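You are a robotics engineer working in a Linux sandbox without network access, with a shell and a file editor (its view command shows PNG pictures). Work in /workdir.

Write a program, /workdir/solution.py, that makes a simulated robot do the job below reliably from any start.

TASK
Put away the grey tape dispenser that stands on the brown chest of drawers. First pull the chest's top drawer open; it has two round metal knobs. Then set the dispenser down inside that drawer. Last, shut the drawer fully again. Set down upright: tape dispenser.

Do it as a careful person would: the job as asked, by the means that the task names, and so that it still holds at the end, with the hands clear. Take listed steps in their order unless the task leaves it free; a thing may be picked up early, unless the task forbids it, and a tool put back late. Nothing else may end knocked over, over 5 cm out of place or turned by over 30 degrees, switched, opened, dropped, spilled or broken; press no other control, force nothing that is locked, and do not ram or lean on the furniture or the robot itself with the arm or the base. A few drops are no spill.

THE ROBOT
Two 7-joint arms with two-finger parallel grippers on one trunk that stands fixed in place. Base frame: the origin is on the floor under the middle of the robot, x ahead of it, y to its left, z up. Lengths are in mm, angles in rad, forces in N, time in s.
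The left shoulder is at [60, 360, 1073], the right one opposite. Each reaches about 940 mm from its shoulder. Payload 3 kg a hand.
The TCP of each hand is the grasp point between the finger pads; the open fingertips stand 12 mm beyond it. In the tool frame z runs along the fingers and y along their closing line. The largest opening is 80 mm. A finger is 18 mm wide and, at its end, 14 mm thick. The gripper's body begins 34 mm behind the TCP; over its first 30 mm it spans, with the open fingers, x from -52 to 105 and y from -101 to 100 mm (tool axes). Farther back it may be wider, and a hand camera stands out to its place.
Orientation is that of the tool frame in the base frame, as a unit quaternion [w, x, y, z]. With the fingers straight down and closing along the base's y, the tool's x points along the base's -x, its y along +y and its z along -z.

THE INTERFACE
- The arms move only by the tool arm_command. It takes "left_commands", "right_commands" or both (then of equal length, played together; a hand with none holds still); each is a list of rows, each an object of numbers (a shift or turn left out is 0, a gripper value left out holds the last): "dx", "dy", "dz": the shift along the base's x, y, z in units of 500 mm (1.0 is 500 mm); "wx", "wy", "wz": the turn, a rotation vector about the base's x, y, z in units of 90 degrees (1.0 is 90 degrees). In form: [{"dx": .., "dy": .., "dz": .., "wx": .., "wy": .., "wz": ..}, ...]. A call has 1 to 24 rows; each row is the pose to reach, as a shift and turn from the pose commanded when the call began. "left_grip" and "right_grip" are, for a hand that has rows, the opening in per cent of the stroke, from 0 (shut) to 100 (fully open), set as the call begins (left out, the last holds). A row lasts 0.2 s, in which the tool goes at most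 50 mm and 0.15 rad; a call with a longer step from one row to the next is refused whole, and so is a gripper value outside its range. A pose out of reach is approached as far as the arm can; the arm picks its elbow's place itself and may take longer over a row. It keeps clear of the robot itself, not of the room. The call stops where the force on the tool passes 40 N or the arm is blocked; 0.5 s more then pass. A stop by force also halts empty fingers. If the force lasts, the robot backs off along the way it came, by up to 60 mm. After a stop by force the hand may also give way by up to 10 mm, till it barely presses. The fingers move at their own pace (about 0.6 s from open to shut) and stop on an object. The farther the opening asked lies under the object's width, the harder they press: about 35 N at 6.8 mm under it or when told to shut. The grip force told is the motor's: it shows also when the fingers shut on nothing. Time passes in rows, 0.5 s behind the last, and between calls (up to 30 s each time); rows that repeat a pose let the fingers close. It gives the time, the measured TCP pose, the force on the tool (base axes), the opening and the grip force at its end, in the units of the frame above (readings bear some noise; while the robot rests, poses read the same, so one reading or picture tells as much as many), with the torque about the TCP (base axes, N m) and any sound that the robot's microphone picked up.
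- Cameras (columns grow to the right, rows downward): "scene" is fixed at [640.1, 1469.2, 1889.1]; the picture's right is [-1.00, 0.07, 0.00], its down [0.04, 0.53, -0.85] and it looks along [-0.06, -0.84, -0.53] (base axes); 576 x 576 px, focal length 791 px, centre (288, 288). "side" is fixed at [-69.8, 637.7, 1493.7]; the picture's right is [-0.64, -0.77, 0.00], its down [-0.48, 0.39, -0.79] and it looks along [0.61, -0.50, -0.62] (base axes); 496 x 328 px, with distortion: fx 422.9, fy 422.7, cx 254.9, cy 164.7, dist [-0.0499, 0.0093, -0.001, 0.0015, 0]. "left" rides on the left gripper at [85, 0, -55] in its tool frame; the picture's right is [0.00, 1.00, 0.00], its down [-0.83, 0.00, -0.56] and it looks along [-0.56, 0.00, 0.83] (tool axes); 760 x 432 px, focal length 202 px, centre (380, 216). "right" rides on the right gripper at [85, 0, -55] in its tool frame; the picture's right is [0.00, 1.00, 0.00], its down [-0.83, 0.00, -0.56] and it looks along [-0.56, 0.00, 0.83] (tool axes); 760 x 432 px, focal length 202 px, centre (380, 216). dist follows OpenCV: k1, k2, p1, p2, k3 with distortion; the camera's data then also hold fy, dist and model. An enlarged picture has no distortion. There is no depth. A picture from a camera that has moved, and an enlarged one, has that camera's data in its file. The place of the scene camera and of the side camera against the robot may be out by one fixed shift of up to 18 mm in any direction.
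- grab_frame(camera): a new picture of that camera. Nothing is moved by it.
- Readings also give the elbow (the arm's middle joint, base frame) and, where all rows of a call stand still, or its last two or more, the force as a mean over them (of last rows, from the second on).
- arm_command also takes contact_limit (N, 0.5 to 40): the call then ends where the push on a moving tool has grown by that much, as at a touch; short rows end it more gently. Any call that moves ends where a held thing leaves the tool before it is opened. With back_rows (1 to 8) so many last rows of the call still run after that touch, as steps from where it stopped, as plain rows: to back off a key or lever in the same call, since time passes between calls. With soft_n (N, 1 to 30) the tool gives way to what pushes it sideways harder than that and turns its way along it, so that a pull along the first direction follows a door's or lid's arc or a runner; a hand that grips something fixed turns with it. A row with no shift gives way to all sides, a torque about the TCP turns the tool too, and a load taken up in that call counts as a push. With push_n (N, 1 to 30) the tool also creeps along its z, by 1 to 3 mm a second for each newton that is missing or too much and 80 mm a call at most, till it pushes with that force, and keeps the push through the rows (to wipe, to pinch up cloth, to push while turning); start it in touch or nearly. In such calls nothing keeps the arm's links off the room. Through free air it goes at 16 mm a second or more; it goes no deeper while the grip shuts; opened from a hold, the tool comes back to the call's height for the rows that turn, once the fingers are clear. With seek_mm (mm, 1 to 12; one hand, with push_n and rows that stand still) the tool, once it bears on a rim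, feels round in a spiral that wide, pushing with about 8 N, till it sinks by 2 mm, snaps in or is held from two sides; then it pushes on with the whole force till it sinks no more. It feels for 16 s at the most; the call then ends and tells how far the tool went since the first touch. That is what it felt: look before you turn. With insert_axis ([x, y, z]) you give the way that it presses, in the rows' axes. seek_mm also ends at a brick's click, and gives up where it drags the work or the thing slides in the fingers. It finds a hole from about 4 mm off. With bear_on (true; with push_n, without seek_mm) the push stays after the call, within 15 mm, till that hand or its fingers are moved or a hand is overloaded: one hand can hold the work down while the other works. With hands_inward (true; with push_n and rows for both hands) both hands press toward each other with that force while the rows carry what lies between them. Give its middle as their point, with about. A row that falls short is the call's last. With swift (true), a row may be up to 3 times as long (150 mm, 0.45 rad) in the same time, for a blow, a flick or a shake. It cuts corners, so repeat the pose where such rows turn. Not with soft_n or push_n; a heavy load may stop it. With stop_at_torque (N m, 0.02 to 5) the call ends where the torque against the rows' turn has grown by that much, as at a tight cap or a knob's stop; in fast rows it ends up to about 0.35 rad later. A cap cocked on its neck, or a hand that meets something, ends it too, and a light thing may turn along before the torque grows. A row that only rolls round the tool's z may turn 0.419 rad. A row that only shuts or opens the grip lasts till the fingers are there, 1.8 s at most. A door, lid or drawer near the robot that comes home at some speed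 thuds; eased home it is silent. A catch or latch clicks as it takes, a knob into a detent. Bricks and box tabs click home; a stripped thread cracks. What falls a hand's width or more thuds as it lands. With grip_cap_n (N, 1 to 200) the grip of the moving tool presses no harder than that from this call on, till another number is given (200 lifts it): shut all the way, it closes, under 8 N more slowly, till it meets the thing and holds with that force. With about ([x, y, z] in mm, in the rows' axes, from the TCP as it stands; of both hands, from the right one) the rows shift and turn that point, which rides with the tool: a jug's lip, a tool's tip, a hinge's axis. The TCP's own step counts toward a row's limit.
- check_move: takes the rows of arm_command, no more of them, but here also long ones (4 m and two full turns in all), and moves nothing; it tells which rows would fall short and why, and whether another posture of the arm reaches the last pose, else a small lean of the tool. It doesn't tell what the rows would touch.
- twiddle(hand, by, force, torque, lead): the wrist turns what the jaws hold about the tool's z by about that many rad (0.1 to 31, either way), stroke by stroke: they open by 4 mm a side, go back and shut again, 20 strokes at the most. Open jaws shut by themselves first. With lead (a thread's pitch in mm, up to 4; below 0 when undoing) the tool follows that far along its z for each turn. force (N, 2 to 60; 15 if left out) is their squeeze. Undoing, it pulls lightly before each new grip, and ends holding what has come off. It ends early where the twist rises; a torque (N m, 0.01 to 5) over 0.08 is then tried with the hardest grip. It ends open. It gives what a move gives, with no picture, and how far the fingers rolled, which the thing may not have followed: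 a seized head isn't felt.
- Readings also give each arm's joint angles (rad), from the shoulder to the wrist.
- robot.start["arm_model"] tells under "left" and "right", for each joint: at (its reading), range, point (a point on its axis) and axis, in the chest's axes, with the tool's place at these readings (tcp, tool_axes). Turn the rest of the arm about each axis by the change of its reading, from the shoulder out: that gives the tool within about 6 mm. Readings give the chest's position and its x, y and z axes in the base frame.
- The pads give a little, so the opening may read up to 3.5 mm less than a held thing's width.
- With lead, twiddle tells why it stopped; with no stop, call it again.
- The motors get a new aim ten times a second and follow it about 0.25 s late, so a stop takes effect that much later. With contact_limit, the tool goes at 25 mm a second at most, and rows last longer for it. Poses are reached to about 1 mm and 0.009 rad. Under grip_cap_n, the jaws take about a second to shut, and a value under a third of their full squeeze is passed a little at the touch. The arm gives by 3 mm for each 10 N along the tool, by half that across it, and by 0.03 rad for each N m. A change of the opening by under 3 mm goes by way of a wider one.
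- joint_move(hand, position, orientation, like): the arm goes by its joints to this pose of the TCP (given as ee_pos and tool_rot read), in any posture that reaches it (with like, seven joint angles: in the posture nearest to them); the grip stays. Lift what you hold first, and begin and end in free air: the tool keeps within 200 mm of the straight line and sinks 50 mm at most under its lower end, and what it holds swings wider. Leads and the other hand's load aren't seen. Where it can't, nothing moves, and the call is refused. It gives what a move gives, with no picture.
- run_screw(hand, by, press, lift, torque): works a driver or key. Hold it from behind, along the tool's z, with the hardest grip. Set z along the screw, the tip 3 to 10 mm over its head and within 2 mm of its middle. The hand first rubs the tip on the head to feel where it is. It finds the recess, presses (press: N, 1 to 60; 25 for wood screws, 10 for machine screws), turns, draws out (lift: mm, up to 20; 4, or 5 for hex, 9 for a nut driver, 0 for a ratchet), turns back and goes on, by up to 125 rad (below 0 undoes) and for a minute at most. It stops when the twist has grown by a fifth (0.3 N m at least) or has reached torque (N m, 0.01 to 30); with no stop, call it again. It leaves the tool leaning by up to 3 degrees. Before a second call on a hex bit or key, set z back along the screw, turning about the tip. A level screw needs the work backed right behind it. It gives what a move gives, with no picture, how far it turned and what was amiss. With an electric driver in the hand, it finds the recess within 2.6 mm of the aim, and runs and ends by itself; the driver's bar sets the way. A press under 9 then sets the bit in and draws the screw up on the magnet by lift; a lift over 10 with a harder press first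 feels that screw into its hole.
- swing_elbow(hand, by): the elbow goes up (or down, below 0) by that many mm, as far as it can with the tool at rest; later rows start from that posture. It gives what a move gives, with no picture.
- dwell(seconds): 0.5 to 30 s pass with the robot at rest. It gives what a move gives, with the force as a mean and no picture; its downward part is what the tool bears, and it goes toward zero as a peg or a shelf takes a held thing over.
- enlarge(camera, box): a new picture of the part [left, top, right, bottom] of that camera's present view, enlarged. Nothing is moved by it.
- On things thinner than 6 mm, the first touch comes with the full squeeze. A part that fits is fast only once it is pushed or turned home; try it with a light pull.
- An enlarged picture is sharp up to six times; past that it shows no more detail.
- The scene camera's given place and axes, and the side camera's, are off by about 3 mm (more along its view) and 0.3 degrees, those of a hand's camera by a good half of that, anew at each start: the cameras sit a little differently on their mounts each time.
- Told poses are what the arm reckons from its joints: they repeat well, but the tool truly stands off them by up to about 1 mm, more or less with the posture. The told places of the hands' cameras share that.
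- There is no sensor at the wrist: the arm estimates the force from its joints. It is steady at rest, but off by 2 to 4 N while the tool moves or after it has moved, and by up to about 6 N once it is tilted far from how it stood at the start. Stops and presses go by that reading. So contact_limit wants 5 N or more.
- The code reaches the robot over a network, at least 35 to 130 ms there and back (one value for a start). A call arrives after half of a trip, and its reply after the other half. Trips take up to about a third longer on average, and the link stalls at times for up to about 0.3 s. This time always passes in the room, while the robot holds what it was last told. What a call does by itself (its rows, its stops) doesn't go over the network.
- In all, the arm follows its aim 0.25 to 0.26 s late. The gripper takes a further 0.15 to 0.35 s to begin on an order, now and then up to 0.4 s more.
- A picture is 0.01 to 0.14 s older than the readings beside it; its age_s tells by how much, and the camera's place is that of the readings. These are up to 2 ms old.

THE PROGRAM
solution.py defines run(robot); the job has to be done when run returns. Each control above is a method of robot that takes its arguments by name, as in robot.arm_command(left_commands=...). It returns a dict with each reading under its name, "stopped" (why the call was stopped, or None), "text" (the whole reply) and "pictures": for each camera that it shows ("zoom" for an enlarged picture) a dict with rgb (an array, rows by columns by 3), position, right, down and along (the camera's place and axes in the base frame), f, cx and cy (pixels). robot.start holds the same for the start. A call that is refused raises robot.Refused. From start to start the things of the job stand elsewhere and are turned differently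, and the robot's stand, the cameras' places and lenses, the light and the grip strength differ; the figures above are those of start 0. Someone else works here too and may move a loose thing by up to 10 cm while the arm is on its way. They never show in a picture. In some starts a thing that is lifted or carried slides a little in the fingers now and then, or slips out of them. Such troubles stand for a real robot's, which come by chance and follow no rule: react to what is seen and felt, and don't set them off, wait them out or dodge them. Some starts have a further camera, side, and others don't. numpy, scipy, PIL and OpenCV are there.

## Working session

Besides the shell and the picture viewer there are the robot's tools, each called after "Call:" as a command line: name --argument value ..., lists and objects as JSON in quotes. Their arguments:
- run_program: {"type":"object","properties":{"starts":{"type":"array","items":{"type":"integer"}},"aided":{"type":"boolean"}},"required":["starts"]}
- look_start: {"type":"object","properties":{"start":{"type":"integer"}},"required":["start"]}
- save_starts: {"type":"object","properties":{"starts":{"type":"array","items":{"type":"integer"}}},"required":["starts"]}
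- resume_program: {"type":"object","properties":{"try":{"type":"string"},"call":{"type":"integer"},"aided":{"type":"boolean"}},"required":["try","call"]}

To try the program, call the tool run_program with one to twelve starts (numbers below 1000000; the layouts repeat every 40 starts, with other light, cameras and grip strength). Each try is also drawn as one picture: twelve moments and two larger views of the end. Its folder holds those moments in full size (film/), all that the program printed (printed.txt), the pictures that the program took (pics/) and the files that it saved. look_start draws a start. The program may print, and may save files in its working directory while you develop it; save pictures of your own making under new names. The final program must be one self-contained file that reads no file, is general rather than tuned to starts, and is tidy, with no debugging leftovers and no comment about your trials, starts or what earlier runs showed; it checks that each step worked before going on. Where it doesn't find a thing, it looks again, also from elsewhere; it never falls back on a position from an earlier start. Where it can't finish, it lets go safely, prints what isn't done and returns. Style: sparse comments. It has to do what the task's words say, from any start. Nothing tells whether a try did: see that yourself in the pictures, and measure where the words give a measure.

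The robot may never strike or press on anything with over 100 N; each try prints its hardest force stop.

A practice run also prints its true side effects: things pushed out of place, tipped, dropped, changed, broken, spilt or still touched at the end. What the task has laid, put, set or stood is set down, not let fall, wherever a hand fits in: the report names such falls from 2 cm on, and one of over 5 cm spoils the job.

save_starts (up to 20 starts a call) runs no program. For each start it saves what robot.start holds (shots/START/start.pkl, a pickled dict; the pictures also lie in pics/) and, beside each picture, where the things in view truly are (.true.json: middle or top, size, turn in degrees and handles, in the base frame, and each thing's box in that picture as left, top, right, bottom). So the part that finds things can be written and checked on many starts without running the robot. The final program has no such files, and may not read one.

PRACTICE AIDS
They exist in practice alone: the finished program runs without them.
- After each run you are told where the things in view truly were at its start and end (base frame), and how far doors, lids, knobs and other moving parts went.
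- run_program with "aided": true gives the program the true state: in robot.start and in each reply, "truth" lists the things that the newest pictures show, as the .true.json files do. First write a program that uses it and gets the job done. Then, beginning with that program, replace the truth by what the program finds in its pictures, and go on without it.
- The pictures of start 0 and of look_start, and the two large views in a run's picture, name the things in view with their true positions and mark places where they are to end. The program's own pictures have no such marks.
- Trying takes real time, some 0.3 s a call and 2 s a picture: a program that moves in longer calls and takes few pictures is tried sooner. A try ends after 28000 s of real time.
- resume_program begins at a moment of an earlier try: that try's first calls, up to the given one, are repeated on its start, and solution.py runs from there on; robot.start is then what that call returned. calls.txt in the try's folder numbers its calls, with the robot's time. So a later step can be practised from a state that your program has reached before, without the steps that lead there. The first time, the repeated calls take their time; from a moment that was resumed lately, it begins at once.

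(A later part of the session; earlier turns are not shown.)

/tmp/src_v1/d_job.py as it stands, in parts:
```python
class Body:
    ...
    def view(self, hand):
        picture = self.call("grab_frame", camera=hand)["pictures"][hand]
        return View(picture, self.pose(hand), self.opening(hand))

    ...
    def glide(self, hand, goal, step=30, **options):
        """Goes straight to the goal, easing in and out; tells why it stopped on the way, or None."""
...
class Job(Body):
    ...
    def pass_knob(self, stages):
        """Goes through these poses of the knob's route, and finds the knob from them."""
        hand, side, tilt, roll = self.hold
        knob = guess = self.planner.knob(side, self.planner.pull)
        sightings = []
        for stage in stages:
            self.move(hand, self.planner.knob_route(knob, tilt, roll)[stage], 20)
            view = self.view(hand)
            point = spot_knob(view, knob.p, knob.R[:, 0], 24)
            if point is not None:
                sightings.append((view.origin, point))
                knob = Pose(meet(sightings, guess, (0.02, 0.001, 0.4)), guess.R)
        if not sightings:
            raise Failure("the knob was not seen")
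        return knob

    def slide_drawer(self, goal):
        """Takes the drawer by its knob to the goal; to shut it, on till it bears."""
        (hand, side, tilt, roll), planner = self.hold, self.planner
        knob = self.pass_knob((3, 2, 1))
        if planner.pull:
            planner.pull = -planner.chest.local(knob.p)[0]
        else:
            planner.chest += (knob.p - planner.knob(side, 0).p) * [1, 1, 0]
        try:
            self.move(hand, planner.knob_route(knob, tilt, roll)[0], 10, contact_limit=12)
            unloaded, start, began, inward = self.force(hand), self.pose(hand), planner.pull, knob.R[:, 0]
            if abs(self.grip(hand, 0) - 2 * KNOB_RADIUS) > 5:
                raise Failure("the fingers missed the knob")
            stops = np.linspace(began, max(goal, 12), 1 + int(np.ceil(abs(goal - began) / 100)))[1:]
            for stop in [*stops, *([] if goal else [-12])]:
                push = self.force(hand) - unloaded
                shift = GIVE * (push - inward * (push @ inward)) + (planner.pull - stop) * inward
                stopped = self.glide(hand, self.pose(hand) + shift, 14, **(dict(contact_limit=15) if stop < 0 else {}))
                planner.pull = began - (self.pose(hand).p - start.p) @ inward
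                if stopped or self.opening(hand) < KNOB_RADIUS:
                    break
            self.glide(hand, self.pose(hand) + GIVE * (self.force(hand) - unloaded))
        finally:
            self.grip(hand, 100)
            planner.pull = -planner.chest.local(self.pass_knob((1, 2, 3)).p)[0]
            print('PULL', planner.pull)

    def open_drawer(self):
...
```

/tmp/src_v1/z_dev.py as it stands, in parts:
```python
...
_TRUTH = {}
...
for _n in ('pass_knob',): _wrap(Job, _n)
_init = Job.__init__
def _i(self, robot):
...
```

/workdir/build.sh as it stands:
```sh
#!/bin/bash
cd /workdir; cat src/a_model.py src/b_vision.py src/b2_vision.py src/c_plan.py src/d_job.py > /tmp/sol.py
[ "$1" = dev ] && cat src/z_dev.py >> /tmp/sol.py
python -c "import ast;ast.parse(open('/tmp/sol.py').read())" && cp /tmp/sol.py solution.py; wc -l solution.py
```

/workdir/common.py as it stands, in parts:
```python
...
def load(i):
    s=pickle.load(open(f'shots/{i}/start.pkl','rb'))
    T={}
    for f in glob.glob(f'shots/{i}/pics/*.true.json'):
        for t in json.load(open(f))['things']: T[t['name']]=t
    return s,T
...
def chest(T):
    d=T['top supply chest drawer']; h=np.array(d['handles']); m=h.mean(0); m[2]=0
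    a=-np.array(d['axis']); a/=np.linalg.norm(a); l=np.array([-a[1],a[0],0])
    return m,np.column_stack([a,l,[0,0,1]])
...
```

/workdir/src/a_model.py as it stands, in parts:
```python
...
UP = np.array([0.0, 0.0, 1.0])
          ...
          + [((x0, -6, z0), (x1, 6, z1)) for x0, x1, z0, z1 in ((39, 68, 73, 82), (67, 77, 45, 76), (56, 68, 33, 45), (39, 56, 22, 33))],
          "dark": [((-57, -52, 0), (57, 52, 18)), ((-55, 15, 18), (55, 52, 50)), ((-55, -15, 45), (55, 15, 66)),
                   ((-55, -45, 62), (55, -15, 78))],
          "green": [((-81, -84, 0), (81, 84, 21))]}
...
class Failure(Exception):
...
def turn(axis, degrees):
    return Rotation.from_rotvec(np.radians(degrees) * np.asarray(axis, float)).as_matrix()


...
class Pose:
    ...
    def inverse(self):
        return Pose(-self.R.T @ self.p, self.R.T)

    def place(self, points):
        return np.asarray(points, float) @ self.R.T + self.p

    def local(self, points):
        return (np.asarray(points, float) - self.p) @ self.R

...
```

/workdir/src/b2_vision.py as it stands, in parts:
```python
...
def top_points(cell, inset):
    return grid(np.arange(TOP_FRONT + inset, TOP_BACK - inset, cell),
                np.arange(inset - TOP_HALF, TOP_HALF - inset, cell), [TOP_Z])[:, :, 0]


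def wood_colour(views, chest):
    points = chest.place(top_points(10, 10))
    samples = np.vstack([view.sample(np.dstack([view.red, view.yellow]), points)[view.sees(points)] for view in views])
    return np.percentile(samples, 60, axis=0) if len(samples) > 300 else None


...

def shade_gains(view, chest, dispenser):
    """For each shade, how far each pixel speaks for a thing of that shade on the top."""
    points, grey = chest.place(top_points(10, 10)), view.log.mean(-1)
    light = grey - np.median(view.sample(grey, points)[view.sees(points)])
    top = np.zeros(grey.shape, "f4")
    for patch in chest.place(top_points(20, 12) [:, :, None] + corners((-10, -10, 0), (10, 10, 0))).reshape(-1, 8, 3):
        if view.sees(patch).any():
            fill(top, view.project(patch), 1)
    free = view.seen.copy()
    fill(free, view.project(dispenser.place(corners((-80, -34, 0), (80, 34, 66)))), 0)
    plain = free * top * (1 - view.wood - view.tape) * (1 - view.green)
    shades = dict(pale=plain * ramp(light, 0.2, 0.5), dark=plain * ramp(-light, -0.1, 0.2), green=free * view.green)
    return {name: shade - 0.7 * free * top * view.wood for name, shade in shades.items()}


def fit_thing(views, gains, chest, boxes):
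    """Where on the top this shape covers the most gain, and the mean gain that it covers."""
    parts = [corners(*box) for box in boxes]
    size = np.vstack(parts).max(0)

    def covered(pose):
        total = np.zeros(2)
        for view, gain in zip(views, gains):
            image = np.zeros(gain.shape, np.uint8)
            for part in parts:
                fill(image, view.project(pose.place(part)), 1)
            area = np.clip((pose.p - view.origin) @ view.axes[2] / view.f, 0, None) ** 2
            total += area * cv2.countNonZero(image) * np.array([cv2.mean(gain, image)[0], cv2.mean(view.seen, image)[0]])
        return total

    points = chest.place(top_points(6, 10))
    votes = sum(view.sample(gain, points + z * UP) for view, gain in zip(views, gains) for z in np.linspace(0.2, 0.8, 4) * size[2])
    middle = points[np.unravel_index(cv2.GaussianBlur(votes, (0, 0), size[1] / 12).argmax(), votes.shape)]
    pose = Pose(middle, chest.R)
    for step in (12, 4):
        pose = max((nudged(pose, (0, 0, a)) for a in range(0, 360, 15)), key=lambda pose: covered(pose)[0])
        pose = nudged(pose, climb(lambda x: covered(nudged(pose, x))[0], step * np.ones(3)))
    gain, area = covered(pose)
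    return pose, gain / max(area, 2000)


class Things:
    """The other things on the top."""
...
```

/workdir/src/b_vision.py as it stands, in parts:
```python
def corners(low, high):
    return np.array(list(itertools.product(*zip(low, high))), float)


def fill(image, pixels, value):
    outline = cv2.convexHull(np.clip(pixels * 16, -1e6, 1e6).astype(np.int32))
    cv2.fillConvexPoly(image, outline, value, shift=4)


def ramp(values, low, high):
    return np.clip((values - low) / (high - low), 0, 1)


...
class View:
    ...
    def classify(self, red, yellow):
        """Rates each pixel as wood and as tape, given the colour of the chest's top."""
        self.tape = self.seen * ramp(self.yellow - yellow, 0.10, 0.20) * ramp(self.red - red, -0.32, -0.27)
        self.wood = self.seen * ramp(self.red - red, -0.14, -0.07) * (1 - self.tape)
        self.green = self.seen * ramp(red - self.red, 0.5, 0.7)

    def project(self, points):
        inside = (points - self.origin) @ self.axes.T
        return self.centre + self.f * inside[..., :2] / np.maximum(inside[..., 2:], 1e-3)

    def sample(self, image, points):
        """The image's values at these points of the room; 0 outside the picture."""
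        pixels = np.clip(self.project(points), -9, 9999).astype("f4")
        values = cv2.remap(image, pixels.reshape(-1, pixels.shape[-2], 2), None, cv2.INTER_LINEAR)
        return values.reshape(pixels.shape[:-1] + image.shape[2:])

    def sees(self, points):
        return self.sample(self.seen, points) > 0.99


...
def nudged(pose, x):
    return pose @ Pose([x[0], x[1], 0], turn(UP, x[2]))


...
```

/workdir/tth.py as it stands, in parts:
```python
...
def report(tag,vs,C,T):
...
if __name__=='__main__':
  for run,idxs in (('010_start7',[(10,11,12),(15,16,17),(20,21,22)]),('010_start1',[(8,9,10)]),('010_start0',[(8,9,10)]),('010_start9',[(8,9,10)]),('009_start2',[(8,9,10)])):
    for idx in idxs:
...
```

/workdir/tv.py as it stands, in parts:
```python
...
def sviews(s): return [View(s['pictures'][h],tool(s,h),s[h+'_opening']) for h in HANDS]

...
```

View /workdir/pics/ov.png

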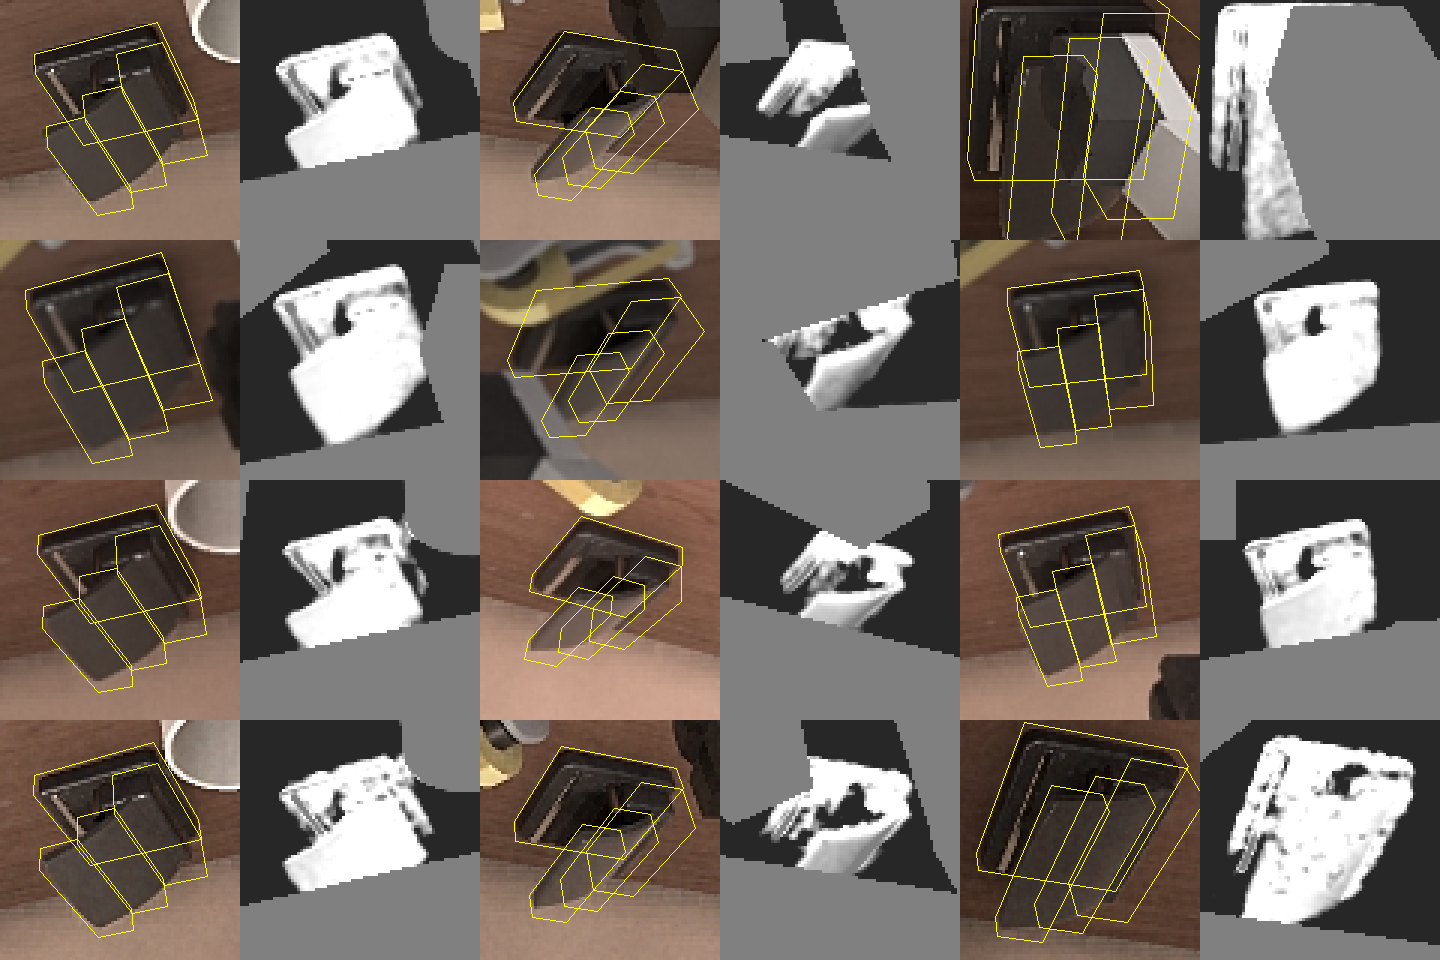

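```bash
cd /workdir && python - <<'EOF'
p='src/a_model.py'; s=open(p).read()
s=s.replace('''((-55, 15, 18), (55, 52, 50)), ((-55, -15, 45), (55, 15, 66)),
                   ((-55, -45, 62), (55, -15, 78))]''','''((-52, 15, 18), (52, 48, 44)), ((-52, -15, 48), (52, 15, 63)),
                   ((-52, -42, 64), (52, -15, 78))]''')
open(p,'w').write(s)
p='src/b_vision.py'; s=open(p).read()
s=s.replace("ramp(red - self.red, 0.5, 0.7)","ramp(red - self.red, 0.40, 0.52)")
open(p,'w').write(s)
p='src/b2_vision.py'; s=open(p).read()
a=s.index('def shade_gains'); b=s.index('def fit_thing')
s=s[:a]+'''def shade_gains(view, chest, dispenser):
    """For each shade, how far each pixel speaks for a thing of that shade on the top."""
    points, grey = chest.place(top_points(10, 10)), view.log.mean(-1)
    light = grey - np.median(view.sample(grey, points)[view.sees(points)])
    top = np.zeros(grey.shape, "f4")
    fill(top, view.project(points[(points - view.origin) @ view.axes[2] > 20]), 1)
    fill(top, view.project(dispenser.place(corners((-80, -34, 0), (80, 34, 66)))), 0)
    plain = (1 - view.wood - view.tape) * (1 - view.green)
    shades = dict(pale=plain * ramp(light, 0.1, 0.4), green=view.green,
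                  dark=np.maximum(plain * ramp(-light, -0.1, 0.2), ramp(-light, 0.4, 0.6) * (1 - view.green)))
    return {name: view.seen * top * (shade - 0.7 * view.wood * (1 - shade)) for name, shade in shades.items()}


'''+s[b:]
open(p,'w').write(s)
s=open('tth.py').read().replace("('009_start2',[(8,9,10)])","('009_start2',[(5,6,7)])")
s+='''
  for k in range(40):
    st,T=load(k); C=Pose(*tchest(T)); vs=sviews(st)
    for v in vs:
        w=wood_colour([v],C)
        if w is not None: v.classify(*w)
    vs=[v for v in vs if hasattr(v,'wood')]
    if vs: report(f'start{k} {len(vs)}',vs,C,T)
'''
open('tth.py','w').write(s)
EOF
python tth.py
```

```text
010_start7 0.6s | pale [-2.  3.]    2 fit 0.51 | dark [ 0. -6.]   -2 fit 0.60 | green [-6.  4.]    4 fit 0.71
010_start7 0.5s | pale [-1.  2.]    3 fit 0.48 | dark [ 0. -5.]   -1 fit 0.59 | green [-7.  5.]    4 fit 0.72
010_start7 0.5s | pale [-0.  3.]    2 fit 0.56 | dark [ 2. -4.]   -1 fit 0.64 | green [-4.  5.]    4 fit 0.70
010_start1 0.5s | pale [-4.  2.]   -1 fit 0.74 | dark [ 4. -3.]   -1 fit 0.56 | green ? [ 253. -262.] fit 0.64
010_start0 0.5s | pale [-3.  1.]    1 fit 0.77 | dark [ 4. -4.]    1 fit 0.60 | green [-9.  9.]    5 fit 0.72
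010_start9 0.6s | pale [-7. -0.]   -1 fit 0.36 | dark [ 3. -1.]   -2 fit 0.60 | green [4. 8.]    4 fit 0.57
009_start2 0.5s | pale [-6.  5.]   -2 fit 0.87 | dark [ 4. -3.]    0 fit 0.57 | green [-6.  9.]    6 fit 0.68
start0 2 0.4s | pale [-1.  2.]   -0 fit 0.65 | dark [-1.  6.]   -3 fit 0.58 | green [7. 5.]    3 fit 0.47
start1 2 0.4s | pale [1. 5.]   -3 fit 0.64 | dark [ 1. -2.]    1 fit 0.70 | green ? [ 278. -388.] fit -0.01
start2 2 0.4s | pale [-1.  1.]   -0 fit 0.57 | dark [-1.  9.]  -91 fit 0.74 | green ? [ 247. -276.] fit 0.55
start3 2 0.4s | pale [-1.  1.]   -1 fit 0.66 | dark [2. 1.]   -1 fit 0.62 | green [-2.  4.]    4 fit 0.48
start4 2 0.4s | pale [106. -21.]  160 fit 0.51 | dark [6. 3.]    1 fit 0.65 | green ? [ 261. -327.] fit 0.33
start5 2 0.4s | pale [-3.  2.]   -1 fit 0.72 | dark ? [396. 197.] fit 0.40 | green ? [ 241. -275.] fit 0.58
start6 2 0.4s | pale [0. 5.]   -0 fit 0.65 | dark ? [340.  66.] fit 0.65 | green ? [ 246. -280.] fit 0.48
start7 2 0.4s | pale [149.  99.]  -64 fit 0.38 | dark [-2. -1.]   -1 fit 0.74 | green ? [ 246. -287.] fit 0.51
start8 2 0.4s | pale [-3.  0.]   -1 fit 0.64 | dark ? [336. 122.] fit 0.32 | green [8. 9.]    4 fit 0.60
start9 2 0.4s | pale [-3.  2.]   -0 fit 0.43 | dark [3. 0.]    1 fit 0.66 | green ? [ 246. -283.] fit 0.50
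start10 2 0.4s | pale [-9.  9.]  -18 fit 0.36 | dark ? [369. 191.] fit 0.42 | green [16. 12.]    6 fit 0.61
start11 2 0.4s | pale [ 0. 24.] -170 fit 0.58 | dark ? [282. 325.] fit 0.05 | green [7. 4.]   -1 fit 0.60
start12 2 0.4s | pale [-0.  4.]  -12 fit 0.52 | dark [10. -3.]   -3 fit 0.62 | green ? [ 260. -294.] fit 0.51
start13 2 0.4s | pale [-2.  3.]    1 fit 0.56 | dark ? [342. 169.] fit 0.59 | green ? [ 252. -300.] fit 0.01
start14 2 0.4s | pale [-5.  3.] -165 fit 0.76 | dark ? [340.  90.] fit 0.09 | green ? [ 249. -278.] fit 0.37
start15 2 0.4s | pale [-0.  4.]   -3 fit 0.55 | dark [12. -3.]   -1 fit 0.49 | green ? [ 287. -408.] fit 0.00
start16 2 0.5s | pale [-5.  2.]   -0 fit 0.37 | dark [ 6. -0.]    1 fit 0.55 | green ? [ 248. -290.] fit 0.49
start17 2 0.4s | pale ? [234. 327.] fit 0.28 | dark ? [380. 202.] fit 0.53 | green [ 3. 10.]    2 fit 0.62
start18 2 0.4s | pale [-1.  3.]   -4 fit 0.55 | dark [5. 2.]    1 fit 0.74 | green ? [ 249. -280.] fit 0.45
start19 2 0.4s | pale [110. -21.]  158 fit 0.19 | dark [3. 1.]   -0 fit 0.85 | green ? [ 243. -285.] fit 0.53
start20 2 0.4s | pale [-4.  6.]   -1 fit 0.44 | dark [ 6. -5.]   -0 fit 0.69 | green [ 3. 11.]    1 fit 0.57
start21 2 0.4s | pale [0. 8.]    3 fit 0.56 | dark [ 3. -2.]   -1 fit 0.76 | green ? [ 245. -284.] fit 0.54
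start22 2 0.4s | pale [-2.  2.]   -1 fit 0.43 | dark [-1.  9.]  -12 fit 0.67 | green ? [ 261. -275.] fit 0.49
start23 2 0.4s | pale [-4.  1.]   -2 fit 0.56 | dark [-5.  4.]  -95 fit 0.72 | green ? [ 249. -292.] fit 0.50
start24 2 0.4s | pale [-3.  2.]    0 fit 0.72 | dark [10. -5.]    2 fit 0.64 | green [ 8. 12.]    4 fit 0.66
start25 2 0.4s | pale [-1.  2.]    2 fit 0.66 | dark [ 2. -3.]    2 fit 0.61 | green ? [ 251. -294.] fit 0.06
start26 2 0.4s | pale [-5. 11.]   -4 fit 0.54 | dark ? [343.  73.] fit 0.35 | green ? [ 262. -300.] fit 0.48
start27 2 0.4s | pale [-4.  5.]    1 fit 0.51 | dark ? [391. 201.] fit 0.17 | green ? [ 233. -281.] fit 0.45
start28 2 0.4s | pale [-4.  4.]   -2 fit 0.63 | dark ? [342. 135.] fit 0.51 | green ? [ 243. -285.] fit 0.53
start29 2 0.4s | pale [-1.  3.]   -1 fit 0.65 | dark ? [338. 109.] fit 0.71 | green [1. 6.]    6 fit 0.59
start30 2 0.4s | pale [-3.  2.]   -7 fit 0.45 | dark [ -3. -10.]   91 fit 0.47 | green [-1.  5.]    5 fit 0.58
start31 2 0.4s | pale [-2.  1.]   -4 fit 0.59 | dark [-1.  4.]    4 fit 0.47 | green ? [ 243. -264.] fit 0.43
start32 2 0.4s | pale [-3.  3.]   -3 fit 0.65 | dark ? [341.  85.] fit 0.59 | green [7. 9.]    4 fit 0.63
start33 2 0.4s | pale [-4.  4.]   -2 fit 0.72 | dark [-6.  4.] -103 fit 0.62 | green [8. 9.]    3 fit 0.58
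start34 2 0.4s | pale [-3. -1.]    2 fit 0.52 | dark [ 3. -0.]   -3 fit 0.60 | green [4. 7.]    4 fit 0.57
start35 2 0.4s | pale [-5.  2.]   -0 fit 0.51 | dark [4. 1.]    4 fit 0.40 | green ? [ 246. -276.] fit 0.50
start36 2 0.4s | pale [-1.  5.]    1 fit 0.40 | dark [13. -4.]   -6 fit 0.49 | green ? [ 306. -413.] fit 0.09
start37 2 0.4s | pale [1. 4.]   -2 fit 0.61 | dark [-1. -0.]    5 fit 0.56 | green ? [ 234. -244.] fit 0.72
start38 2 0.4s | pale [-3.  1.]    1 fit 0.48 | dark [5. 3.]    2 fit 0.65 | green ? [ 244. -264.] fit 0.44
start39 2 0.4s | pale [0. 2.]   -0 fit 0.71 | dark [5. 1.]    4 fit 0.46 | green ? [ 248. -250.] fit 0.71
```

```bash
cd /workdir && python - <<'EOF'
p='src/d_job.py'; s=open(p).read()
s=s.replace('''        if not sightings:
            raise Failure("the knob was not seen")
''','')
s=s.replace('''[*stops, *([] if goal else [-12])]:''','''[*stops, *([] if goal else [-5])]:''')
s=s.replace('''stopped = self.glide(hand, self.pose(hand) + shift, 14, **(dict(contact_limit=15) if stop < 0 else {}))''',
'''stopped = self.glide(hand, self.pose(hand) + shift, **(dict(step=2.5, contact_limit=15) if stop < 0 else dict(step=14)))''')
s=s.replace("            print('PULL', planner.pull)\n","")
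open(p,'w').write(s)
p='src/z_dev.py'; s=open(p).read()
s=s.replace('''_init = Job.__init__''','''_ti = Things.__init__
def _t(self, views, chest, *a):
    _ti(self, views, chest, *a); o = '* things'
    for sh, (pose, fit) in self.fits.items():
        t = _TRUTH.get(dict(pale='mug', dark='hole punch', green='folded cleaning cloth')[sh])
        if t:
            e = nudged(Pose([*t['centre'][:2], 880], turn(UP, t['yaw'])), (-19 * (sh == 'pale'), 0, 0)).inverse() @ pose
            o += ' | %s err %s %.0f fit %.2f' % (sh, e.p[:2], e.heading if sh != 'green' else (e.heading + 45) % 90 - 45, fit)
        else: o += ' | %s at %s fit %.2f' % (sh, chest.local(pose.p)[:2], fit)
    print(o)
Things.__init__ = _t
_init = Job.__init__''')
open(p,'w').write(s)
EOF
./build.sh dev
cat > brief.sh <<'EOF'
#!/bin/bash
for r in "$@"; do echo "== $r"; grep -v "^  [0-9.]* \(joint\|arm_c\) .*\] *\({[^}]*}\)\? *$" runs/$r/printed.txt | grep -v "view#\|spot_knob\|TEXT \[\"stopped in row" | sed 's/ q \[[^]]*\]//; s/ hand): the force on the tool changed.*//' | cut -c1-220; done
EOF
chmod +x brief.sh
```

```text
1096 solution.py
```

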